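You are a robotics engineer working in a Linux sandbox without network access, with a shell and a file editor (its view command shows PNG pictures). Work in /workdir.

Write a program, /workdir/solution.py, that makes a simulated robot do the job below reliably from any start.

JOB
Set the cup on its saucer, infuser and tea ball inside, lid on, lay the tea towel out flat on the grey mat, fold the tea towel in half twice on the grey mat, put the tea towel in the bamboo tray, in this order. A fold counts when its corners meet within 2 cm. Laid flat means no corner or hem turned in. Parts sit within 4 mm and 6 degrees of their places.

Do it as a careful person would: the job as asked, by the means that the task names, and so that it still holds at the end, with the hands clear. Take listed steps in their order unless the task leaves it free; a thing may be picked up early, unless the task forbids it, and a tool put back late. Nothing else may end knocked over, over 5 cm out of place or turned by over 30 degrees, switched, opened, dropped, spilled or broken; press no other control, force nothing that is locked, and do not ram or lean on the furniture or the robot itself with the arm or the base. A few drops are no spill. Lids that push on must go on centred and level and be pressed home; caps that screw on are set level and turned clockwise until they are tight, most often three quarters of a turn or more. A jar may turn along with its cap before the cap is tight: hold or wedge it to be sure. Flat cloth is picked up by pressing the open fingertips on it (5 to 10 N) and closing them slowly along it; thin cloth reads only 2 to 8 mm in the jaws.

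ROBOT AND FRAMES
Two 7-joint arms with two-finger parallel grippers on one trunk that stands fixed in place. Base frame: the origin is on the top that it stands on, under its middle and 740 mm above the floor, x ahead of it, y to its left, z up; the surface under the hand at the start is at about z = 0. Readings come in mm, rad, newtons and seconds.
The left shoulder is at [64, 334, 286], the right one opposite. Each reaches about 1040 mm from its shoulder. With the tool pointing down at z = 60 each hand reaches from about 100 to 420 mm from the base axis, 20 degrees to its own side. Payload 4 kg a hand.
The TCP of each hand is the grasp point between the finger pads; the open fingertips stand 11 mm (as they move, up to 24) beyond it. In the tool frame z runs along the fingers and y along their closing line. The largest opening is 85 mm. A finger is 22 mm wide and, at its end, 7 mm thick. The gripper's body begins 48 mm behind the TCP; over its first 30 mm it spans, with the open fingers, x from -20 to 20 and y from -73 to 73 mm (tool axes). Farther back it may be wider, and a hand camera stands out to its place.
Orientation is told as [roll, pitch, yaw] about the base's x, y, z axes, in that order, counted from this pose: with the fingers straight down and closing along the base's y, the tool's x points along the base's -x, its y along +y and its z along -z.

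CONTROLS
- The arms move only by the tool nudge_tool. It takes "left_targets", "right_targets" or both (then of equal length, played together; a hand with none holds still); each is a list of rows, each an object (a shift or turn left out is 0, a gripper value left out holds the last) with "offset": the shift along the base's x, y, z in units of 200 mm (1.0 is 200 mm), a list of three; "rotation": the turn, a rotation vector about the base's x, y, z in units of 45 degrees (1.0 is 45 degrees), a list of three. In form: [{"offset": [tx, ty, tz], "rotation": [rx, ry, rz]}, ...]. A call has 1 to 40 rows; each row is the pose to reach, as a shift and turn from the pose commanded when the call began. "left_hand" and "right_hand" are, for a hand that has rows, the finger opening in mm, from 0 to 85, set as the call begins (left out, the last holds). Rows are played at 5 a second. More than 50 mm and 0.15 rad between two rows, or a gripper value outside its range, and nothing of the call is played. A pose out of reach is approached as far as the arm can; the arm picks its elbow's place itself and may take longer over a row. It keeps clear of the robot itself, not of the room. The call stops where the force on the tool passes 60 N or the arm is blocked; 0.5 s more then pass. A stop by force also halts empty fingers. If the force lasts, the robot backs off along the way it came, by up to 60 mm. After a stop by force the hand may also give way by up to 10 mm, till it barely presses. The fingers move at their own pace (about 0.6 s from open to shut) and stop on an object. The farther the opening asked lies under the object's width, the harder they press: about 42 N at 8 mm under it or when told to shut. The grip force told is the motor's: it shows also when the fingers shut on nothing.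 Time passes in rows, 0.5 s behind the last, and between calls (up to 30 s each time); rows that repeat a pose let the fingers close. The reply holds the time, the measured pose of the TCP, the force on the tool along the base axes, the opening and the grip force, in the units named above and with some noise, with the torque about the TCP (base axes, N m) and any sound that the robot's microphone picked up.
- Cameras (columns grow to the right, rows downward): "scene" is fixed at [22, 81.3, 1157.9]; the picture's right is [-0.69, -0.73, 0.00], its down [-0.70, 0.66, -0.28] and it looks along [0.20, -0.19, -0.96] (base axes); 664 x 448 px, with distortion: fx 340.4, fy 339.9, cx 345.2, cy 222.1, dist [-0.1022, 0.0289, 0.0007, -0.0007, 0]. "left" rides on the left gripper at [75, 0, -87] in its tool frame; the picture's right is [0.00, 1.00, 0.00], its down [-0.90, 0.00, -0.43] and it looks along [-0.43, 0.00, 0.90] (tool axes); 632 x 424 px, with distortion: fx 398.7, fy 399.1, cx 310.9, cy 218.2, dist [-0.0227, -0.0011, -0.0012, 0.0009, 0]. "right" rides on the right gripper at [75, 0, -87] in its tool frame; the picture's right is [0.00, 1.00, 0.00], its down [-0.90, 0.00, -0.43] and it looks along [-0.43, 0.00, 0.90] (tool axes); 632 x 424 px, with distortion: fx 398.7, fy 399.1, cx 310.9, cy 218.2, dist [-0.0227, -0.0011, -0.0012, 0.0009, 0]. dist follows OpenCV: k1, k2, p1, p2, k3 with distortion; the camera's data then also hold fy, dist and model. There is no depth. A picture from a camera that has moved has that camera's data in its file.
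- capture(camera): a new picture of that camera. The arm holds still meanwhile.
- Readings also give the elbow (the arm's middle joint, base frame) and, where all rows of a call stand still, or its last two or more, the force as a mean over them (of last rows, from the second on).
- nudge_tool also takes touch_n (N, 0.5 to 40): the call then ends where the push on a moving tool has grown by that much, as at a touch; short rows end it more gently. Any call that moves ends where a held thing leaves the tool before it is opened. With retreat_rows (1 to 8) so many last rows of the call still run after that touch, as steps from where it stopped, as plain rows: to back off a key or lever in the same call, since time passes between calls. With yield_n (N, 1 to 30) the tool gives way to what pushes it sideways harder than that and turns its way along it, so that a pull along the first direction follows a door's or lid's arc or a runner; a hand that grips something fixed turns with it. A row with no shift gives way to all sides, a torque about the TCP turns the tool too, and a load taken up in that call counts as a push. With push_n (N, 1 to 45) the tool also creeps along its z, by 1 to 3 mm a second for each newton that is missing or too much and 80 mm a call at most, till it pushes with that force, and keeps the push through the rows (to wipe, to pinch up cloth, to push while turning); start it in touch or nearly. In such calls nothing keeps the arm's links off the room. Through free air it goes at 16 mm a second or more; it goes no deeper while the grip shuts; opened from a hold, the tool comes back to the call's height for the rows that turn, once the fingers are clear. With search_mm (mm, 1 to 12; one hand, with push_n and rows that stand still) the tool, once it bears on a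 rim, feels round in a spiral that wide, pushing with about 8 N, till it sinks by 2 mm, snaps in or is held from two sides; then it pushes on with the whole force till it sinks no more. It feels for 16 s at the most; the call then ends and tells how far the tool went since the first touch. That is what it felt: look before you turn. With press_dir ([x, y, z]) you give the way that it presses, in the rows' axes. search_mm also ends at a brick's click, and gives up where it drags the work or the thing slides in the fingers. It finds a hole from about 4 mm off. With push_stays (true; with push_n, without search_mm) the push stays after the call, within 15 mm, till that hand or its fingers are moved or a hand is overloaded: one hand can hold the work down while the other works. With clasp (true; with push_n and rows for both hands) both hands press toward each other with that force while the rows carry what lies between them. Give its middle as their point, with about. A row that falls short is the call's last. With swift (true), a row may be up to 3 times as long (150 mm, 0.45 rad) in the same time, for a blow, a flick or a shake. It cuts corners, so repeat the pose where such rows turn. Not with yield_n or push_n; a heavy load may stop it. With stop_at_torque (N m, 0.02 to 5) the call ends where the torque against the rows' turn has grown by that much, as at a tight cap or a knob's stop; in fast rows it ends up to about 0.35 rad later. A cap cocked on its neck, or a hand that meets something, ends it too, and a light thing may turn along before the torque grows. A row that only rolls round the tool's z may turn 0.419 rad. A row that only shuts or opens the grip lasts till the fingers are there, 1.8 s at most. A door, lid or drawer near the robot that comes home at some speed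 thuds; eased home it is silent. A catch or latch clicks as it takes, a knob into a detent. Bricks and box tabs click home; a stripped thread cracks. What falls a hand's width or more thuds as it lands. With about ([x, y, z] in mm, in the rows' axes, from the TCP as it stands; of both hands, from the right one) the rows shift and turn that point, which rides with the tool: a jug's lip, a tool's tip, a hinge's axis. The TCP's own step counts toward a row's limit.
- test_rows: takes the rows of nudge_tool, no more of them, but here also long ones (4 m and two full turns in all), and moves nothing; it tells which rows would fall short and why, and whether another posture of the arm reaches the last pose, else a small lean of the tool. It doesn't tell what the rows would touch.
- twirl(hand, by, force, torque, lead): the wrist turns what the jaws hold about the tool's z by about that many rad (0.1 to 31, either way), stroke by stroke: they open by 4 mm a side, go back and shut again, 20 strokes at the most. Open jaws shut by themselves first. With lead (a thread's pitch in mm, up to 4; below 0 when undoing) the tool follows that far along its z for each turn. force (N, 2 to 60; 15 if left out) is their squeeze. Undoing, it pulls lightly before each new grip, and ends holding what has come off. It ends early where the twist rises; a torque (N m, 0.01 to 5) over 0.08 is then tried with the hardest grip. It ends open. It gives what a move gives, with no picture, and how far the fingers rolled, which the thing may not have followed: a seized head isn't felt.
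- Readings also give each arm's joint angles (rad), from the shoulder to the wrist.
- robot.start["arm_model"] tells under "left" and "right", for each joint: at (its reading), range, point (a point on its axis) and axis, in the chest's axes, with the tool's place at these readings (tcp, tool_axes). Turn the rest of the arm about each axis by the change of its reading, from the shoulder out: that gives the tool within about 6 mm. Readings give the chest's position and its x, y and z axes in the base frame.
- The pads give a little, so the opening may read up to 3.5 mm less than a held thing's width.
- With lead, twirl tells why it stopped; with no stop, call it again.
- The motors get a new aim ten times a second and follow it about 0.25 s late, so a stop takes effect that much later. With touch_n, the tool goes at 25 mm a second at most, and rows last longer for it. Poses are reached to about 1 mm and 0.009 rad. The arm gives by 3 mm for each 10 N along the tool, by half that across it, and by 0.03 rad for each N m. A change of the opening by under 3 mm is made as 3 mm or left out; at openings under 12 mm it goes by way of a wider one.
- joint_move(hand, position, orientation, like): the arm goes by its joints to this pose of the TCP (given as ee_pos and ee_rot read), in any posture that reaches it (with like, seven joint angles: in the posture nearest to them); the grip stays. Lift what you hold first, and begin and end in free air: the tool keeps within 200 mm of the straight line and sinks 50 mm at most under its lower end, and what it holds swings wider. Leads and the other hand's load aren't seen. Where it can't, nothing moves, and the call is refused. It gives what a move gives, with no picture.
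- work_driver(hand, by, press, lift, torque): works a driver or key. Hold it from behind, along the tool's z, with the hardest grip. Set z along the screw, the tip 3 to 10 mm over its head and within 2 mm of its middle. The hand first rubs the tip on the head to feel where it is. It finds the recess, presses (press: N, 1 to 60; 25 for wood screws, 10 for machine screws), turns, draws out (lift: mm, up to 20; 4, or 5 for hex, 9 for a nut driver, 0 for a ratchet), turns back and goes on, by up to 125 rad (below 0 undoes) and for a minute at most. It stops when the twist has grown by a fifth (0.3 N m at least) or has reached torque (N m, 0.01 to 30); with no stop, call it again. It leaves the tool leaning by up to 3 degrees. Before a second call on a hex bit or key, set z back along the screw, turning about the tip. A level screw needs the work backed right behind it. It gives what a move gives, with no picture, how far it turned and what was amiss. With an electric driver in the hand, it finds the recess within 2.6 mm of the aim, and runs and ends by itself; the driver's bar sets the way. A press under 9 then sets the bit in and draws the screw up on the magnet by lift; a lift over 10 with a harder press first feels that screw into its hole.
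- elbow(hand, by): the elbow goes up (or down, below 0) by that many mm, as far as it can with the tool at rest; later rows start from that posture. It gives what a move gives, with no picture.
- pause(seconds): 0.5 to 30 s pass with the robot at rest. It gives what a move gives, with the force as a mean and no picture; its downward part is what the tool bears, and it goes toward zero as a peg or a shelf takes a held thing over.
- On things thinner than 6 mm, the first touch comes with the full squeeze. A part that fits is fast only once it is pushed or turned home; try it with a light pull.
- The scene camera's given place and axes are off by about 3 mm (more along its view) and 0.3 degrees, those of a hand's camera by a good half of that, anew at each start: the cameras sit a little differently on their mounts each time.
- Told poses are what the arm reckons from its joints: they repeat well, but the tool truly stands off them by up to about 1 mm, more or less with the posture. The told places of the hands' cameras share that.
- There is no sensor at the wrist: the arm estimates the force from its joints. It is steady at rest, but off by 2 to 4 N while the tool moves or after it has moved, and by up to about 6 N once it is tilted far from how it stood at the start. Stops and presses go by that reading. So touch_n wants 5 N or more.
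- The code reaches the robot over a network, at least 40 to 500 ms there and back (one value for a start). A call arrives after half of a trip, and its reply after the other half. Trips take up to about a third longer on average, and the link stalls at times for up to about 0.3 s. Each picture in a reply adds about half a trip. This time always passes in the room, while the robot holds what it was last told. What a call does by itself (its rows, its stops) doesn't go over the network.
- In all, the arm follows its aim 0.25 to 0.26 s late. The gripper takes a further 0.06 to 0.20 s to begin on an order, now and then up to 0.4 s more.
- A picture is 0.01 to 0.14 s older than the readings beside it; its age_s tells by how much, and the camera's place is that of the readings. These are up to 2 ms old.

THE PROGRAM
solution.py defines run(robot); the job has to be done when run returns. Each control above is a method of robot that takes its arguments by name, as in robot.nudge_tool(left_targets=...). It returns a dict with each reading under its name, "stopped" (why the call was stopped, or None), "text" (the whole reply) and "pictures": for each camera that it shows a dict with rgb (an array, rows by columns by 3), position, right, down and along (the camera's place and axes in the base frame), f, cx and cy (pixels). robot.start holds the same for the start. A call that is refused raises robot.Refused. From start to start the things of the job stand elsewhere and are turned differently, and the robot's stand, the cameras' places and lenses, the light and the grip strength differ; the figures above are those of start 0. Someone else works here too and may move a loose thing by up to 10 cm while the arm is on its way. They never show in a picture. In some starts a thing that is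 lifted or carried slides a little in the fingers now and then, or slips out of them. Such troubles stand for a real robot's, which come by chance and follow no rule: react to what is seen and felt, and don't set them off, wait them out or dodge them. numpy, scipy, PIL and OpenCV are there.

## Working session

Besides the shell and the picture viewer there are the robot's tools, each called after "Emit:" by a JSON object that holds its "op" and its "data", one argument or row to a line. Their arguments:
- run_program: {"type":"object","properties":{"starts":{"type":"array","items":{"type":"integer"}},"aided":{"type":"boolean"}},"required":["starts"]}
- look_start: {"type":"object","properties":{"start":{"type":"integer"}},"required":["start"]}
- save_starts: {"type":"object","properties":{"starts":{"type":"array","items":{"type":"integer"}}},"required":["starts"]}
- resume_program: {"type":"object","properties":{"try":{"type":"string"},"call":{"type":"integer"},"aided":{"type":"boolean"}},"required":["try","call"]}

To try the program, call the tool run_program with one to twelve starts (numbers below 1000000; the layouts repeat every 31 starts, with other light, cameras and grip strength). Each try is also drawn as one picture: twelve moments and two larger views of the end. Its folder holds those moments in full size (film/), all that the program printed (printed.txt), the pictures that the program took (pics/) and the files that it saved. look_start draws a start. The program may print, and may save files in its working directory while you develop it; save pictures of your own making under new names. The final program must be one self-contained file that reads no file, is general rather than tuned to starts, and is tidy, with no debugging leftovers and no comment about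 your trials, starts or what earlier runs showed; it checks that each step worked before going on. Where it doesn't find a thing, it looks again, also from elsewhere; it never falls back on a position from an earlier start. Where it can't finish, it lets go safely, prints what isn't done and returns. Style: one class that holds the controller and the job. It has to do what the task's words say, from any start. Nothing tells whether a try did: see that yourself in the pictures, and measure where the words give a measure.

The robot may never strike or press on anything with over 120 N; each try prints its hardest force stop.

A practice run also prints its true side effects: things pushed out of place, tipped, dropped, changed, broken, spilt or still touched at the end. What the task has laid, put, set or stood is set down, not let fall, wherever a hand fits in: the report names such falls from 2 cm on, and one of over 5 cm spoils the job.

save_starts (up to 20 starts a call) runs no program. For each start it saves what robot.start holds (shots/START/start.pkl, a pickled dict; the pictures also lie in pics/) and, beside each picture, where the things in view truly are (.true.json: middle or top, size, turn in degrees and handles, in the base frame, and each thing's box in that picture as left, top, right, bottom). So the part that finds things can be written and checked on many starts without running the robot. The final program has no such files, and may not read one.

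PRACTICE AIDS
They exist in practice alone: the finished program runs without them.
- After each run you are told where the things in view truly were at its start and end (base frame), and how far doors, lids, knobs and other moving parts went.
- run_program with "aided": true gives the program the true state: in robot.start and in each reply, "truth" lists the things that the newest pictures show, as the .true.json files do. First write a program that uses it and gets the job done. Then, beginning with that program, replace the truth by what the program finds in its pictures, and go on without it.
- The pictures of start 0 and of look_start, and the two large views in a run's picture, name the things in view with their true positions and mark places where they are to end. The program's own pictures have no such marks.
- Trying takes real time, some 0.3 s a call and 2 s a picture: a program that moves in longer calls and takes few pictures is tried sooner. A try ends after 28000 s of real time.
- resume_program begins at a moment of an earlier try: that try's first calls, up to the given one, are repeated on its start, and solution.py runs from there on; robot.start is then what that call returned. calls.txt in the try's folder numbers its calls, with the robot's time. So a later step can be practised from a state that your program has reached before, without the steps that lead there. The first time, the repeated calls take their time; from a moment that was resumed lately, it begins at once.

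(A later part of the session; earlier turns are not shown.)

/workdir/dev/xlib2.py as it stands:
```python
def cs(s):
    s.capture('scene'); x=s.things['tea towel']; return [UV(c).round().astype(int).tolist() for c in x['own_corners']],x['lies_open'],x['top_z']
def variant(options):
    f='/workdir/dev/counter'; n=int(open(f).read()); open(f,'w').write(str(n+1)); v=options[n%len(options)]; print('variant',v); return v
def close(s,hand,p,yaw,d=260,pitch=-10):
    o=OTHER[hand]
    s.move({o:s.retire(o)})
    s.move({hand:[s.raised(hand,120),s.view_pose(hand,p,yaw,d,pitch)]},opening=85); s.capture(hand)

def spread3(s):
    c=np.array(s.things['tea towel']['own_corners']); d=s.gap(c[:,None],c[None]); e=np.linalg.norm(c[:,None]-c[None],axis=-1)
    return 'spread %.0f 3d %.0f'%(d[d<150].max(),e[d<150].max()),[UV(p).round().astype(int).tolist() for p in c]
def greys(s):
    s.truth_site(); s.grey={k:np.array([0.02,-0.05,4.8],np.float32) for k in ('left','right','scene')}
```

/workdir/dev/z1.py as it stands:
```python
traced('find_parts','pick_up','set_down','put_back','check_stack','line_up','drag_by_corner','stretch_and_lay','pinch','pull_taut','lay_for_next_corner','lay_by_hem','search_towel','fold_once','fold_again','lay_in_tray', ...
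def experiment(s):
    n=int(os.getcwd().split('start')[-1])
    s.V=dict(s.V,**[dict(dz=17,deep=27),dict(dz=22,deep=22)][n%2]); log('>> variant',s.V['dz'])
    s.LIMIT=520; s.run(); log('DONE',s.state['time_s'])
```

View /workdir/dev/o.png

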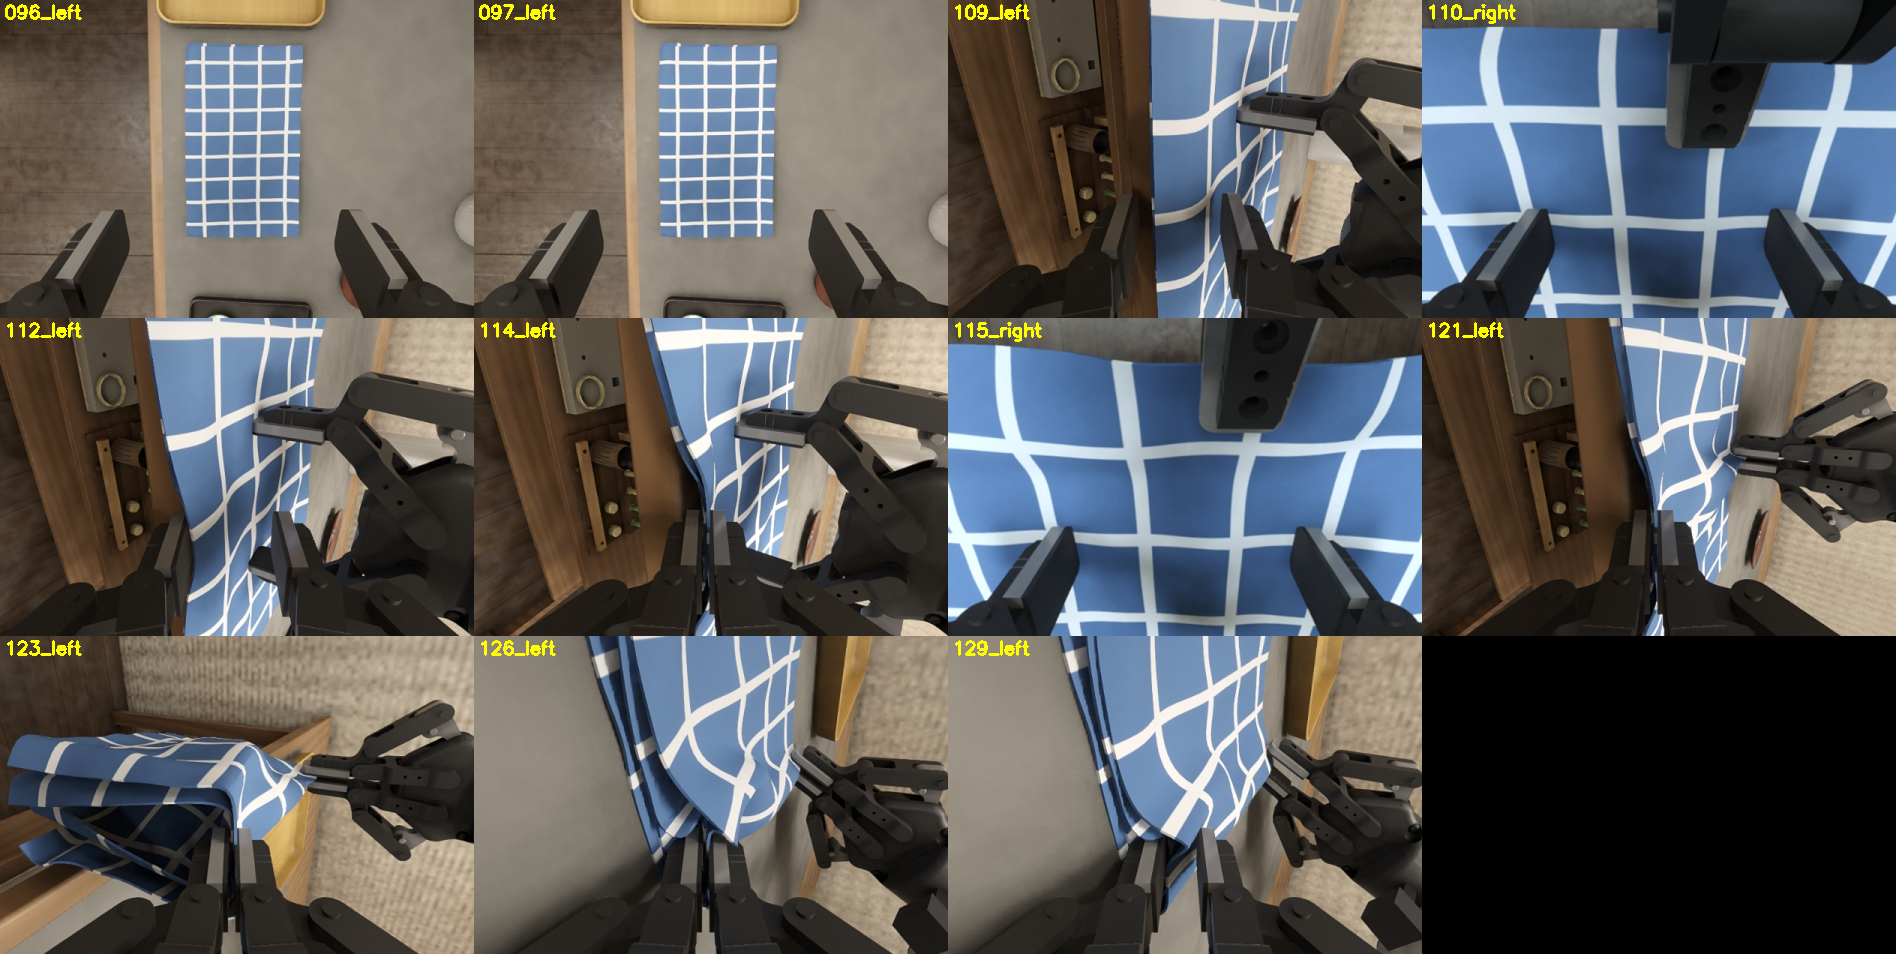

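```bash
cd /workdir/dev; wc -l p_*.py harness.py xj.py xlib2.py z1.py; cat p_head.py p_geom.py
```

```text
  497 p_cloth.py
   96 p_clothvis.py
  328 p_geom.py
   85 p_head.py
  140 p_see.py
  157 p_tea.py
  105 harness.py
   62 xj.py
   14 xlib2.py
    5 z1.py
 1489 total
"""Assemble a tea cup on its saucer, then spread, fold and put away a tea towel.

Lengths are in mm and angles in degrees, in the robot's base frame. A hand's pose
is the vector [x, y, z, yaw, pitch, roll] of its shut fingertips: pitch leans the
fingers toward the azimuth yaw (away from the hand camera) and roll leans them
along their closing line.
"""
from itertools import permutations, product

import cv2
import numpy as np
from scipy.spatial.transform import Rotation

HANDS = ("left", "right")
OTHER = {"left": "right", "right": "left"}
UP = np.array([0.0, 0.0, 1.0])

# The robot.
TOOL_DOWN = np.diag([-1.0, 1.0, -1.0])
TIP = 24.0                      # shut fingertips beyond the TCP
WRIST = 334.0                   # wrist joint behind the fingertips
UPPER_ARM, FOREARM = 421.0, 314.0
CAMERA_PLACE = np.array([75.0, 0.0, -87.0 - TIP])
CAMERA_AXIS = np.array([-0.43, 0.0, 0.903])
OPEN = 85.0
REST = {"left": np.array([430.0, 225.0, 240.0]), "right": np.array([490.0, -535.0, 300.0])}

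# Where both hands reach well, and the views that cover the table round it: hand, point, yaw, distance, pitch.
WORK = np.array([350.0, -200.0, 0.0])
VIEWS = (("left", (350, -200, 0), 135, 570, -20), ("right", (545, -430, 0), 180, 530, -12),
         ("left", (140, 30, 20), 165, 440, -12))
ELSEWHERE = np.array([[0, 0, 0], [70, 60, 0], [40, -90, 0]])

# A hue is log(R/G), log(B/G) against the mat's grey.
GREY, BAMBOO = (0.0, 0.0), (0.12, -0.39)

# The tea set; heights count from each part's foot. An edge is a ring (radius, height, rounding), with
# the rounding negative where it faces inward. "grip" is how high the fingertips go and what width they
# meet; "seat" is what the part goes on, how high its foot then is, and how much higher is a miss.
PARTS = {
    "saucer": {"radius": 52, "height": 15, "hue": (0.33, -0.08), "bright": 0, "edges": [(50.8, 12.0, 1.0)]},
    "cup": {"radius": 30, "height": 70, "hue": (-0.15, -0.04), "bright": 1,
            "edges": [(27.7, 68.7, 2.1), (26.5, 69.3, -0.5), (19.5, 19.3, 10.0)],
            "grip": (36, 60), "seat": ("saucer", 5, 2.5)},
    "infuser": {"radius": 30, "height": 49, "hue": GREY, "bright": 1,
                "edges": [(28.5, 48.3, 1.0), (22.7, 48.4, -1.0), (19.4, 2.5, 4.0)],
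                "grip": (35, 58), "seat": ("cup", 32, 4)},
    "ball": {"radius": 13, "height": 24, "hue": (-0.05, -0.32), "bright": 0, "edges": [(0.0, 12.3, 12.6)],
             "grip": (7, 24), "seat": ("infuser", 5, None)},
    "lid": {"radius": 30, "height": 30, "hue": (-0.14, -0.02), "bright": 1, "edges": [(27.8, 9.0, 2.2)],
            "grip": (16, 16), "seat": ("infuser", 42, 4)},
}
TRAY_FLOOR = 4.0
ORDER = ("cup", "infuser", "ball", "lid")

# The towel: its sides and, as shares of a side, where the first white stripe runs and how far apart they are.
LONG, SHORT = 360.0, 300.0
STRIPE, STRIPE_PITCH = 0.08, 0.12
SURE = 0.6                      # stripe score from which a tip is taken for a corner
FLAT = 11.5                     # how far a corner or hem may fall short on a flat towel
PINCH, WIDE = 37.0, 62.0        # openings for a pinch
SLOWLY = (76, 67, 58, 49, 40, 31, 22, 14, 0)        # openings by which several layers are gathered


class Trouble(Exception):
    """A step did not work out."""


class TeaService:
    """The controller and the job."""

    def __init__(self, robot):
        self.robot = robot
        self.state = robot.start
        self.shoulder = {"left": np.array([60.0, 330.0, 286.0]), "right": np.array([60.0, -330.0, 286.0])}
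        self.holding = set()
        self.grey = {}
        self.fixtures = [self.post([0, 0], 50, 160), self.post([0, 0], 25, 1000), self.post(self.shoulder["right"], 82, 700)]
        self.feet, self.stacked = {}, []
        self.mat = self.tea_tray = self.tray = self.site = self.across = self.along = None
        self.random = np.random.default_rng(0)

    @staticmethod
    def note(trouble):
        print(f"Trying again: {trouble}.")

    # ------------------------------------------------------------------ geometry

    @staticmethod
    def azimuth(d):
        return np.degrees(np.arctan2(d[1], d[0]))

    @staticmethod
    def heading(angle):
        return np.array([np.cos(np.radians(angle)), np.sin(np.radians(angle)), 0.0])

    @staticmethod
    def wrapped(angle):
        return (angle + 180) % 360 - 180

    @staticmethod
    def unit(d):
        return d / max(np.linalg.norm(d), 1e-9)

    @staticmethod
    def cross(a, b):
        return a[..., 0] * b[..., 1] - a[..., 1] * b[..., 0]

    @staticmethod
    def gap(a, b):
        """Distance seen from above."""
        return np.hypot(a[..., 0] - b[..., 0], a[..., 1] - b[..., 1])

    @staticmethod
    def axes(pose):
        """The tool's axes, as columns."""
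        turn = Rotation.from_euler("z", pose[3], degrees=True)
        lean = Rotation.from_rotvec([pose[5], -pose[4], 0.0], degrees=True)
        return (turn * lean).as_matrix() @ TOOL_DOWN

    @staticmethod
    def fingers(pose):
        """The direction in which the fingers point, for one pose or many."""
        yaw, pitch, roll = np.radians(pose[..., 3]), np.radians(pose[..., 4]), np.radians(pose[..., 5])
        lean = np.hypot(pitch, roll)
        k = np.sinc(lean / np.pi)
        return np.stack([k * (pitch * np.cos(yaw) - roll * np.sin(yaw)),
                         k * (pitch * np.sin(yaw) + roll * np.cos(yaw)), -np.cos(lean)], -1)

    def bearing(self, hand, point):
        return self.azimuth(point[:3] - self.shoulder[hand])

    def twist(self, hand, pose):
        """Yaw counted from the arm's own direction; the wrist has its stops at 0 and 360."""
        return pose[3] - self.bearing(hand, pose)

    def make_pose(self, hand, point, yaw, pitch=0.0, roll=0.0):
        bearing = self.bearing(hand, point)
        return np.array([*point[:3], bearing + (yaw - bearing) % 360, pitch, roll])

    def in_reach(self, hand, pose):
        """Whether elbow and wrist stay inside their ranges, for one pose or many."""
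        along = self.fingers(pose)
        wrist = pose[..., :3] - WRIST * along - self.shoulder[hand]
        span, out = np.linalg.norm(wrist, axis=-1), np.hypot(wrist[..., 0], wrist[..., 1])
        bend = np.arccos(np.clip((FOREARM ** 2 + span ** 2 - UPPER_ARM ** 2) / (2 * FOREARM * span), -1, 1))
        slope = np.arctan2(wrist[..., 2], out) - bend
        outward = (wrist[..., :2] * along[..., :2]).sum(-1) / out
        straightness = outward * np.cos(slope) + along[..., 2] * np.sin(slope)
        return (span > 266) & (span < 710) & (straightness > np.cos(np.radians(108)))

    def eased(self, hand, pose):
        """The pose, turned and leaned as little as it takes to bring it into reach."""
        pose = pose.copy()
        pose[3] = self.bearing(hand, pose) + np.clip(self.twist(hand, pose), 22, 338)
        outward = self.heading(-self.twist(hand, pose))[:2]
        leans = np.arange(0, 80, 0.5)
        tries = np.tile(pose, (2 * len(leans), 1))
        tries[:, 4:] += np.stack([leans, -leans], 1).reshape(-1, 1) * outward
        return tries[np.argmax(self.in_reach(hand, tries))]

    @staticmethod
    def shifted(pose, shift):
        return pose + np.r_[shift, 0.0, 0.0, 0.0]

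    # -------------------------------------------------------------------- motion

    def command(self, name, **arguments):
        reply = getattr(self.robot, name)(**arguments)
        if "left_ee_pos" in reply:
            self.state = reply
        return reply

    def describe(self, tip, turn, rough):
        """The pose for a place and a rotation from the tool's zero, with the yaw that is nearest to a rough one."""
        x, y, z, w = turn.as_quat()
        yaw = 2 * np.degrees(np.arctan2(z, w))
        lean = (Rotation.from_euler("z", -yaw, degrees=True) * turn).as_rotvec(degrees=True)
        return np.r_[tip, rough + self.wrapped(yaw - rough), -lean[1], lean[0]]

    def pose(self, hand):
        turn = Rotation.from_euler("xyz", self.state[hand + "_ee_rot"])
        tip = np.array(self.state[hand + "_ee_pos"]) - TIP * turn.apply(UP)
        wound = np.degrees(self.state[hand + "_joint angles"][6]) * (1 if hand == "right" else -1)
        return self.describe(tip, turn, self.bearing(hand, tip) + 180 + wound)

    def width(self, hand):
        return self.state[hand + "_gripper_width"]

    def rows_through(self, paths, step, rigid):
        """Poses, one for each row and hand, that lead through the given waypoints in step."""
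        rows = {hand: [self.pose(hand)] for hand in paths}
        for leg in range(max(len(path) for path in paths.values())):
            ends = {hand: path[min(leg, len(path) - 1)] for hand, path in paths.items()}
            if not rigid:
                ends = {hand: self.eased(hand, end) for hand, end in ends.items()}
            count = 1
            while True:
                pieces, worst = {}, 0.0
                for hand, end in ends.items():
                    piece = list(np.linspace(rows[hand][-1], end, count + 1))
                    if not rigid:
                        piece[1:-1] = [self.eased(hand, pose) for pose in piece[1:-1]]
                    change = np.diff(piece, axis=0)
                    tcp = np.array(piece)[:, :3] - TIP * self.fingers(np.array(piece))
                    turn = np.hypot(np.abs(change[:, 3]), np.linalg.norm(change[:, 4:], axis=1))
                    worst = max(worst, np.linalg.norm(np.diff(tcp, axis=0), axis=1).max() / step, turn.max() / 7.8)
                    pieces[hand] = piece[1:]
                if worst <= 1:
                    break
                if count > 150:
                    raise Trouble("no smooth way for the arm")
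                count = max(count + 1, int(count * min(worst, 8)))
            for hand, piece in pieces.items():
                rows[hand] += piece
        return rows

    def move(self, paths, step=47.0, opening=None, hold=0, rigid=False, **options):
        """Lead each hand through its waypoints. Returns why the move was stopped, if it was.

        Unless rigid is set, a hand may lean a little to keep within reach.
        """
        paths = {hand: list(np.atleast_2d(path)) for hand, path in paths.items()}
        rows = {hand: poses + poses[-1:] * hold for hand, poses in self.rows_through(paths, step, rigid).items()}
        for first in range(0, max(len(poses) for poses in rows.values()) - 1, 40):
            arguments, goals = dict(options), {}
            for hand, poses in rows.items():
                frames = [self.axes(pose) for pose in poses[first:first + 41]]
                tcps = [pose[:3] - TIP * frame[:, 2] for pose, frame in zip(poses[first:], frames)]
                arguments[hand + "_targets"] = [
                    {"offset": ((tcp - tcps[0]) / 200).tolist(),
                     "rotation": (Rotation.from_matrix(frame @ frames[0].T).as_rotvec(degrees=True) / 45).tolist()}
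                    for tcp, frame in zip(tcps[1:], frames[1:])]
                goals[hand] = poses[first + len(frames) - 1]
                if opening is not None:
                    arguments[hand + "_hand"] = float(opening)
            stopped = self.command("nudge_tool", **arguments)["stopped"]
            if stopped:
                return stopped
            if "push_n" not in options and any(
                    np.linalg.norm(self.pose(hand)[:3] - goal[:3]) > 12 for hand, goal in goals.items()):
                return "fell short"
        return None

    def go(self, paths, **options):
        """A move that has to arrive."""
        stopped = self.move(paths, **options)
        if stopped:
            raise Trouble(stopped)

    def grip(self, hands, opening, **options):
        self.move({hand: self.pose(hand) for hand in hands}, opening=opening, rigid=True, **options)

    def raised(self, hand, height):
        """The hand's present pose, but at least that high."""
        pose = self.pose(hand)
        pose[2] = max(pose[2], height)
        return pose

    def straighten(self, hand):
        """Bring a wandering elbow back above the line from shoulder to wrist."""
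        joints = self.state[hand + "_joint angles"]
        if abs(joints[2]) < 0.7:
            return
        pose, mirror = self.pose(hand), 1 if hand == "right" else -1
        like = [mirror * np.radians(self.bearing(hand, pose)), 0.45, 0.0, 1.35, 0.0, 1.35,
                mirror * np.radians(self.twist(hand, pose) - 180)]
        try:
            self.command("joint_move", hand=hand, position=self.state[hand + "_ee_pos"],
                         orientation=self.state[hand + "_ee_rot"], like=like)
        except self.robot.Refused:
            self.command("elbow", hand=hand, by=200)

    # ------------------------------------------------------------- keeping clear

    def hand_shape(self, pose, opening):
        """Centres and radii of balls that cover the fingers, the camera and the wrist."""
        half = opening / 2
        paired = ((0, half + 3, -12, 12), (0, half + 8, -34, 14), (0, half / 2 + 34, -64, 21),
                  (0, 42, -98, 30), (78, 30, -115, 28))
        balls = np.array([[x, side * y, z, radius] for x, y, z, radius in paired for side in (1, -1)]
                         + [[0, 0, -back, 48] for back in (160, 220, 280, WRIST)])
        return pose[:3] + balls[:, :3] @ self.axes(pose).T, balls[:, 3]

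    def outside(self, thing, points):
        """How far points lie outside a thing's footprint, a rectangle with rounded corners."""
        offset = points - thing["centre"]
        local = np.stack([offset @ self.heading(thing["yaw"] + turn) for turn in (0, 90)], -1)
        excess = np.abs(local) - thing["half"] + thing["rounding"]
        return np.linalg.norm(np.maximum(excess, 0), axis=-1) + np.minimum(excess.max(-1), 0) - thing["rounding"]

    def clearance(self, pose, opening, things):
        """The least distance between a hand and any of the things; of the bamboo tray only the rim counts."""
        centres, radii = self.hand_shape(pose, opening)
        room = []
        for thing in things:
            beside = self.outside(thing, centres)
            beside = np.maximum(beside, -beside - 8 if thing is self.tray else 0)
            room.append(np.hypot(np.maximum(beside, 0), np.maximum(centres[:, 2] - thing["top"], 0)) - radii)
        return np.min(room)

    def between_hands(self, poses, opening):
        (first, radii), (second, others) = (self.hand_shape(pose, opening) for pose in poses)
        return (np.linalg.norm(first[:, None] - second, axis=-1) - radii[:, None] - others).min()

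    def cleared(self, hand, pose, opening):
        """The pose, leaned as little as it takes to keep the hand off the things around."""
        for lean in range(0, 36, 7):
            tries = [pose + np.r_[0, 0, 0, 0, lean * self.heading(way)[:2]] for way in range(0, 360, 45)]
            room = [self.clearance(one, opening, self.obstacles()) if self.in_reach(hand, one) else -1 for one in tries]
            if max(room) > 3:
                return tries[np.argmax(room)]
        return pose

    @staticmethod
    def block(centre, yaw, half, rounding, top):
        return {"centre": np.r_[centre[:2], 0.0], "yaw": yaw, "half": np.array(half), "rounding": rounding, "top": top}

    def post(self, centre, radius, top):
        return self.block(centre, 0.0, radius, radius, top)

    def obstacles(self, but=None):
        """What the hands have to keep off, as far as it has been seen."""
        parts = [self.post(foot, PARTS[name]["radius"], foot[2] + PARTS[name]["height"])
                 for name, foot in self.feet.items() if name != but]
        return self.fixtures + parts + [tray for tray in (self.tea_tray, self.tray) if tray]

    def rest_pose(self, hand):
        """Where a hand waits, out of the other's way and sight."""
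        return self.make_pose(hand, REST[hand], self.bearing(hand, REST[hand]) + 180)

    def way_up(self, hand):
        """A pose above the hand's present one; the left hand also draws away from the right arm's base."""
        away = self.pose(hand)[:3] - self.shoulder["right"]
        room = max(0, 220 - np.hypot(*away[:2])) if hand == "left" else 0
        return self.shifted(self.raised(hand, 160), room * self.unit(away * [1, 1, 0]))

    def retire(self, hand):
        return [self.way_up(hand), self.rest_pose(hand)]

    # ------------------------------------------------------------------- cameras

    def capture(self, camera):
        """A new picture, with a mask of what it shows of the room: all but the fingers."""
        picture = dict(self.command("capture", camera=camera)["pictures"][camera])
        picture["seen"] = np.pad(np.ones(np.array(picture["rgb"].shape[:2]) - 4, np.float32), 2)
        if camera in HANDS:
            pose, inner = self.pose(camera), self.width(camera) / 2 - 1
            tips = -13 * (self.width(camera) / OPEN) ** 3 + 2
            finger = np.array([[x, y, z] for x in (-13, 13)
                               for y, z in ((inner, tips), (inner + 11, tips), (inner, -65), (inner + 55, -65))])
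            for side in (1, -1):
                outline = self.project(picture, pose[:3] + (finger * [1, side, 1]) @ self.axes(pose).T)
                cv2.fillConvexPoly(picture["seen"], cv2.convexHull(outline.astype(np.int32)), 0)
        red, green, blue = cv2.split(np.log(cv2.GaussianBlur(picture["rgb"].astype(np.float32), (0, 0), 0.7) + 8))
        picture["tones"] = cv2.merge([red - green, blue - green, green])
        if camera not in self.grey:
            tones, seen, _ = self.top_view(picture, "tones", WORK, 180, 3)
            self.grey[camera] = np.median(tones[seen], 0)
        picture["grey"] = self.grey[camera]
        picture["tones"] -= picture["grey"]
        return picture

    @staticmethod
    def project(picture, points):
        """Pixel places of points of the base frame."""
        ray = points - picture["position"]
        depth = np.maximum(ray @ picture["along"], 1e-3)
        x = np.clip(ray @ picture["right"] / depth, -1.5, 1.5)
        y = np.clip(ray @ picture["down"] / depth, -1.5, 1.5)
        k1, k2, p1, p2, k3 = picture.get("dist", np.zeros(5))
        r2 = x * x + y * y
        radial = 1 + r2 * (k1 + r2 * (k2 + r2 * k3))
        column = picture["f"] * (x * radial + 2 * p1 * x * y + p2 * (r2 + 2 * x * x)) + picture["cx"]
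        row = picture.get("fy", picture["f"]) * (y * radial + p1 * (r2 + 2 * y * y) + 2 * p2 * x * y) + picture["cy"]
        return np.stack([column, row], -1)

    @staticmethod
    def sample(image, places):
        places = places.astype(np.float32)
        return cv2.remap(image, places[..., 0], places[..., 1], cv2.INTER_LINEAR)

    def top_view(self, picture, layer, centre, half, scale=1.0):
        """The level plane through centre, as seen from above, and which part of it the picture shows.

        Returns the image, the mask and the place of the image's first pixel; columns run along x
        and rows along y, scale mm each.
        """
        origin = np.asarray(centre, float) - [half, half, 0]
        count = int(2 * half / scale)
        x, y = np.meshgrid(*[np.arange(0, count + 4, 4) * scale] * 2)
        coarse = self.project(picture, origin + np.stack([x, y, 0 * x], -1)).astype(np.float32)
        pixels = self.sample(coarse, np.stack(np.meshgrid(*[np.arange(count) / 4] * 2), -1))
        return self.sample(picture[layer], pixels), self.sample(picture["seen"], pixels) > 0.5, origin

    def view_pose(self, hand, point, yaw, distance, pitch):
        """A pose from which the point shows in the middle of the picture's unhidden part."""
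        pose = self.make_pose(hand, point, yaw, pitch)
        sight = self.unit(CAMERA_AXIS + [0.06, 0.0, 0.03])
        for _ in range(8):
            pose[:3] = point - self.axes(pose) @ (CAMERA_PLACE + distance * sight)
            pose = self.eased(hand, pose)
        return pose

    def look(self, hand, point, yaw, distance, pitch=-12):
        """A picture of the point from one hand, while the other hand waits or keeps its hold."""
        goals = {hand: self.view_pose(hand, point, yaw, distance, pitch)}
        if OTHER[hand] not in self.holding:
            goals[OTHER[hand]] = self.rest_pose(OTHER[hand])
        if min(self.pose(free)[2] for free in goals) < 150:
            self.move({free: self.way_up(free) for free in goals})
        self.move(goals, opening=OPEN)
        return self.capture(hand)
```

```bash
cd /workdir/dev; cat xj.py xlib2.py z1.py; cat harness.py; cat mk.sh
```

```text
def aimed(s,key):
    swing, lean, turn = key[3], key[4], -90
    pose = s.make_pose("left", s.site, s.azimuth(-s.along))
    return np.r_[key[:3], pose[3] + swing + turn, lean * s.heading(-turn)[:2]]
def fold2(s,sheet,v):
    _, across, along, _ = s.frame(sheet)
    corners = s.corners(sheet)
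    def P(k,cam='left'):
        s.capture(cam); c=np.array([UV(p) for p in s.things['tea towel']['own_corners']])
        print(k,s.n,[s.width(h) for h in HANDS],[UV(s.pose(h)).round().astype(int).tolist() for h in HANDS],c.round().astype(int).tolist(),s.things['tea towel']['top_z'])
    hem = s.between_stripes(sheet, corners[2:].mean(0), across, STRIPE_PITCH * SHORT, -along)
    spine = s.between_stripes(sheet, corners[:2].mean(0), across, STRIPE_PITCH * SHORT, along)
    lean=v['lean']; L=np.radians(lean); W=v['W']; u=min((hem-s.site)@s.across,v['umax'])
    normal=np.sin(L)*UP-np.cos(L)*s.along
    def key(a,z,o=W): return aimed(s,np.r_[s.site_point(u+v['off'],a,z)+o/2*normal,0,lean])
    up=aimed(s,np.r_[s.site_point(u,s.edge+20,160),0,0])
    s.go({'left':[s.way_up('left'),up]},opening=W); s.straighten('left'); s.holding.add('left')
    s.go({'left':[key(s.edge+20,30),key(s.edge+14,v['low'])]},rigid=True)
    s.move({'left':key(s.edge-20,v['low'])},step=4,rigid=True,touch_n=6)
    edge=(s.pose('left')[:3]-W/2*normal-s.site)@s.along; print('edge',edge,s.edge)
    s.go({'left':key(edge+3,v['low'])},rigid=True)
    r = s.table_pose('right',hem-v['back']*along,s.azimuth(-along),0)
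    s.approach({'right':r},OPEN); s.press({'right':r})
    goal=s.site_point(u,edge+v['over']); turn=Rotation.from_euler('z',s.azimuth(s.across)-s.azimuth(across),degrees=True)
    p=s.pose('right'); p[:3]=goal+turn.apply(p[:3]-hem); p[3]+=s.wrapped(s.azimuth(s.across)-s.azimuth(across)); spine=goal+turn.apply(spine-hem)
    s.grip(['right'],OPEN,push_n=9,hold=1); p[2]=s.pose('right')[2]; s.go({'right':p},step=12,rigid=True,push_n=9)
    P('slid'); s.capture('right')
    s.go({'left':key(edge+3,2)},step=6,rigid=True)
    P('up')
    s.move({'left':key(edge,8,0)},opening=0,hold=1,step=5,rigid=True)
    P('shut'); s.capture('right')
    pinch=s.table_pose('right',spine+12*s.along+v['roff']*s.across,s.azimuth(-s.along),-10)
    s.go({'right':[s.shifted(s.pose('right'),30*UP)]},rigid=True)
    s.go({'right':[s.shifted(pinch,30*UP),s.shifted(pinch,12*UP)]},opening=PINCH)
    s.move({'right': s.shifted(pinch, -10 * UP)}, step=5, rigid=True, touch_n=6); s.grip(['right'], 0, hold=1, push_n=8)
    P('pinched')
    poses = {hand: s.pose(hand) for hand in HANDS}
    for h in HANDS: poses[h][2]=0
    middle=(poses['left'][:3]+poses['right'][:3])/2
    def course(*keys):
        paths = {hand: [] for hand in HANDS}
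        for (place, turn, tilt, ahead, low), hand in product(keys, HANDS):
            spin = Rotation.from_euler("z", turn, degrees=True)
            motion = spin * Rotation.from_rotvec(-tilt*(hand=='right') * s.along, degrees=True)
            paths[hand].append(s.describe(place + spin.apply(poses[hand][:3] - middle+(hand=='right')*(ahead*s.across-low*UP)), motion * Rotation.from_matrix(s.axes(poses[hand]) @ TOOL_DOWN), poses[hand][3] + turn))
        return paths
    U=v['u']; above, outside = middle + 150 * UP-40*s.along, s.site_point(U, 265, 155)
    s.carry(course(*[(above + share * (outside - above), 90*share, 0, 0, 10) for share in np.linspace(0, 1, 7)],(s.site_point(U, 265, v['hang']), 90, 0,0,10)), step=25, hold=2, rigid=True)
    P('hang')
    s.carry(course((s.site_point(U,165,85),86,10,0,10),(s.site_point(U-15,60,26),75,30,6,10),(s.site_point(U-25,22,12),72,35,10,4)), step=20, rigid=True)
    P('laid')
    s.grip(HANDS,16); s.holding.clear()
    p=s.pose('left')
    s.move({'left':[s.shifted(p,-35*s.fingers(p)),s.shifted(p,-45*s.fingers(p)+40*UP)],'right':s.shifted(s.pose('right'),-60*s.fingers(s.pose('right')))},step=12,rigid=True)
    P('off')
    p=s.pose('left'); s.move({'left':[s.shifted(p,120*UP)+[0,0,0,-50,0,0],np.r_[p[:2],200,p[3]-70,0,0]]})
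    return s.check_fold(s.survey_towel(s.site_point(U, 90), 400, 10), (LONG / 2, SHORT / 2))
def experiment(s):
    greys(s); s.PROBE=True
    t=s.see_towel(s.capture('left'),s.site_point(0,85),6)
    v=variant([dict(off=14,roff=0,lean=60,W=36,low=-20,back=75,over=18,umax=0,u=30,hang=112)])
    t=fold2(s,t,v); print(s.n,spread3(s),s.frame(t)[3])
def cs(s):
    s.capture('scene'); x=s.things['tea towel']; return [UV(c).round().astype(int).tolist() for c in x['own_corners']],x['lies_open'],x['top_z']
def variant(options):
    f='/workdir/dev/counter'; n=int(open(f).read()); open(f,'w').write(str(n+1)); v=options[n%len(options)]; print('variant',v); return v
def close(s,hand,p,yaw,d=260,pitch=-10):
    o=OTHER[hand]
    s.move({o:s.retire(o)})
    s.move({hand:[s.raised(hand,120),s.view_pose(hand,p,yaw,d,pitch)]},opening=85); s.capture(hand)

def spread3(s):
    c=np.array(s.things['tea towel']['own_corners']); d=s.gap(c[:,None],c[None]); e=np.linalg.norm(c[:,None]-c[None],axis=-1)
    return 'spread %.0f 3d %.0f'%(d[d<150].max(),e[d<150].max()),[UV(p).round().astype(int).tolist() for p in c]
def greys(s):
    s.truth_site(); s.grey={k:np.array([0.02,-0.05,4.8],np.float32) for k in ('left','right','scene')}
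traced('find_parts','pick_up','set_down','put_back','check_stack','line_up','drag_by_corner','stretch_and_lay','pinch','pull_taut','lay_for_next_corner','lay_by_hem','search_towel','fold_once','fold_again','lay_in_tray','second_corner','best_hem_hold','take_open_hem','catch_flap')
def experiment(s):
    n=int(os.getcwd().split('start')[-1])
    s.V=dict(s.V,**[dict(dz=17,deep=27),dict(dz=22,deep=22)][n%2]); log('>> variant',s.V['dz'])
    s.LIMIT=520; s.run(); log('DONE',s.state['time_s'])


import time, os, pickle, traceback
np.set_printoptions(suppress=True, precision=1, linewidth=200)
_LOG = open('log.txt', 'w')
def log(*a): print(*a, file=_LOG, flush=True)
_Q = np.sqrt(.5)
def UV(p): return np.array([_Q*(p[0]-p[1]), _Q*(p[0]+p[1]), p[2]])
def WW(u, v, z=0): return np.array([_Q*(u+v), _Q*(v-u), z])
class Dev(TeaService):
    def __init__(s, robot):
        s.n = 0; s.tr = robot.start.get('truth'); s.k = 0; s.things = {}; s.T0=time.time()
        s.note_truth(robot.start)
        super().__init__(robot)
        if 'left_ee_pos' not in s.state: s.command('pause', seconds=.5)
    def note_truth(s, r):
        for x in r.get('truth') or []: s.things[x['name']] = x
    def command(s, name, **k):
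        t = time.time(); r = super().command(name, **k); s.n += 1; s.note_truth(r)
        if name == 'capture':
            x = s.things.get('tea towel')
            log(f'#{s.n} cap', k['camera'], *([[UV(c).round().astype(int).tolist() for c in x['own_corners']], x['lies_open'], x['top_z']] if x and r.get('truth') else []))
        else:
            ex = [l[:90] for l in r['text'].split('\n') if not l.startswith(('left', 'right', 'chest', 'time'))]
            hs = [h for h in HANDS if h+'_targets' in k or k.get('hand') == h]
            if name in ('joint_move', 'elbow'): ex.append(r[k['hand']+'_joint angles'])
            log(f"#{s.n} t={r.get('time_s')}", name if name!='nudge_tool' else '', *[f"{h[0].upper()}{UV(s.pose(h))} tw{s.twist(h,s.pose(h)):.0f} {s.pose(h)[4:].round()} w{s.width(h)} F{np.array(r[h+'_wrist_force']).round().astype(int)}" +(f" E{UV(r['right_elbow']).round()}" if h=='right' else '') for h in hs], *ex)
        return r
    def move(s, *a, **k):
        r = super().move(*a, **k)
        if r == 'fell short': log('   FELL SHORT', {h: UV(np.atleast_2d(p)[-1]) for h, p in a[0].items()}, {h: s.state[h+'_joint angles'] for h in a[0]})
        return r
    def see_towel(s, picture, around, *a, **k):
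        t = super().see_towel(picture, around, *a, **k); s.k += 1
        if t:
            im, seen, org = s.top_view(picture, "rgb", [t['centre'][0], t['centre'][1], 2], 270)
            im = im[:, :, ::-1].copy(); im[~seen] //= 2
            px = lambda p: tuple((p-org)[:2].round().astype(int).tolist())
            x = s.things.get('tea towel'); cs = np.array(x['own_corners']) if x else np.zeros((0, 3))
            for c in cs: cv2.circle(im, px(c), 6, (0, 0, 255), 1)
            im = im[::-1].copy()
            for tip in t['tips']:
                q = px(tip['point']); q = (q[0], im.shape[0]-1-q[1]); cv2.circle(im, q, 2, (0, 255, 0), -1)
                if tip['odds'] > -1.2: cv2.putText(im, f"{tip['odds']:.1f}", q, 0, .6, (0, 255, 255), 2)
            cv2.imwrite(f'v{s.k:02d}_{s.n}.png', im)
            pickle.dump(dict(picture={k: v for k, v in picture.items() if k != 'tones'}, around=around, cs=cs, open=x and x['lies_open']), open(f'v{s.k:02d}_{s.n}.pkl', 'wb'))
            log('   seen', s.k, 'whole', t['whole'], 'area %.3f' % (t['area']/LONG/SHORT), [(UV(p['point'])[:2].round().astype(int).tolist(), round(float(p['score']), 2)) for p in t['tips'] if p['score'] > .35])
        return t
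    def truth_site(s):
        T = {x['name']: x for x in pickle.load(open('/workdir/dev/truths.pkl', 'rb'))[int(os.getcwd().split('start')[-1]) % 31]}
        s.across = s.heading(-45); s.along = s.heading(45)
        s.mat = s.block(T['grey mat']['top'], 135, (430, 270), 0, 0)
        s.tray = s.block(T['bamboo tray']['centre'], T['bamboo tray']['yaw'], (120, 120), 18, 28)
        c = np.mean([T[n]['centre'] for n in ('tall tea cup', 'tea ball')], 0); sa = np.array(T['wooden saucer']['centre'])
        lo = max(UV(sa)[0]+52, UV(c)[0]+115); hi = UV(s.tray['centre'])[0]-124
        s.site = WW((lo+hi)/2, UV(s.mat['centre'])[1]+270-196); log('site', UV(s.site))
        s.tea_tray = s.block(c, T['tall tea cup']['yaw'], (100, 100), 10, 14); s.feet = {'saucer': sa*[1,1,0], 'lid': np.r_[sa[:2], 79]}
        s.mat_edge = (s.mat['centre']-s.site)@s.along+270; s.edge = s.mat_edge+21; s.free_side = (s.tea_tray['centre']-s.site)@s.across+110
        import json; s.grey = s.grey or {}
    def check_fold(s, t, w):
        import sys; who = sys._getframe(1).f_code.co_name
        if t: f = s.frame(t); log('   fold size', f[3], 'fill %.3f' % (t['area']/f[3].prod()), 'at', UV(f[0]), 'az %.1f' % s.azimuth(f[1]))
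        x = s.things.get('tea towel')
        if x and s.tr and t:
            c = np.array(x['own_corners'])[getattr(s, 'roles', [0,1,2,3])]; e = np.linalg.norm(c[:, None]-c[None], axis=-1)
            if who == 'fold_once': d = np.array([c[0]-c[1], c[3]-c[2]])@np.array([f[1], f[2], UP]).T; m = max(e[0, 1], e[2, 3])
            else: B = [f[1], -f[2]]; d = (c-c.mean(0)*[1,1,0])@np.array(B+[UP]).T; m = e.max()
            log('   TRUE', who, 'spread', round(m), d.T.round().astype(int).tolist(), x['lies_open'], x['top_z'])
        return super().check_fold(t, w)
    def lies_flat(s, t):
        r = super().lies_flat(t); x = s.things.get('tea towel')
        if s.state['time_s'] > getattr(s, 'LIMIT', 1e9) and not r: raise Trouble('time')
        if t['area'] > .85*LONG*SHORT:
            f = s.frame(t); c = s.corners(t); true = ''
            if x and s.tr:
                cs = np.array(x['own_corners']); k = [np.argmin(s.gap(cs, p)) for p in c]; s.roles = [k[i] for i in (3, 0, 1, 2)]
                true = ' '.join('%d/%d' % ((p-cs[i])@s.unit(p-f[0]), cs[i][2]) for p, i in zip(c, k))
            log('   FLAT?', r, x and x['lies_open'], s.gap(c, np.roll(c, -1, 0)).round(), UV(f[0]-s.site)[:2].round(), 'az %.0f' % s.azimuth(f[1]), 'gaps', s.gap(c[:, None], t['outline']).min(1).round(), true)
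        return r
    def see_part(s, picture, name, near, reach, loose=False):
        N = {'saucer':'wooden saucer','cup':'tall tea cup','infuser':'tea infuser','ball':'tea ball','lid':'tea cup lid'}
        r = super().see_part(picture, name, near, reach, loose); x = s.things.get(N[name])
        log('   see', name, reach, 'at', r[0], 'tilt %.1f match %.2f' % r[1:], 'err', x and r[0]-np.r_[x['centre'][:2], x['centre'][2]-PARTS[name]['height']/2], x and x['tilt'])
        return r
    def plan_site(s):
        super().plan_site(); log('site', UV(s.site), 'az %.1f' % s.azimuth(s.across), 'mat', UV(s.mat['centre']), 'tray', UV(s.tray['centre']), s.tray['yaw'])
    V = dict(inset=73, push=5, shift=5, hang=103); PROBE = False
    def probe(s, what):
        if s.PROBE:
            s.capture('left' if 'left' in s.holding else 'right'); x = s.things['tea towel']; print(what, s.n, *[f"{h[0]}{s.width(h)} {UV(s.pose(h)).round()}" for h in sorted(s.holding)], [UV(c).round().astype(int).tolist() for c in np.array(x['own_corners'])[getattr(s, 'roles', [0,1,2,3])]])
    def note(s, t): log('!! trouble', t)
def traced(*names):
    for n in names:
        def wrap(f, n=n):
            def g(s, *a, **k):
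                log('>>', n, *[x for x in a if isinstance(x, (str, int, float))]); r = f(s, *a, **k)
                if isinstance(r, (bool, float, np.floating, np.bool_)): log('<<', n, r)
                return r
            return g
        if hasattr(Dev, n): setattr(Dev, n, wrap(getattr(Dev, n)))
def run(robot):
    s = Dev(robot)
    try: experiment(s)
    except Exception: log(traceback.format_exc()); print('EXC', traceback.format_exc()[-300:])
    log('real', round(time.time()-s.T0))
cd /workdir/dev; cat p_head.py p_geom.py p_see.py p_tea.py p_clothvis.py p_cloth.py $(ls p_more*.py 2>/dev/null) harness.py site_truth.py $1 > ../solution.py; python3 -m py_compile ../solution.py; date
```

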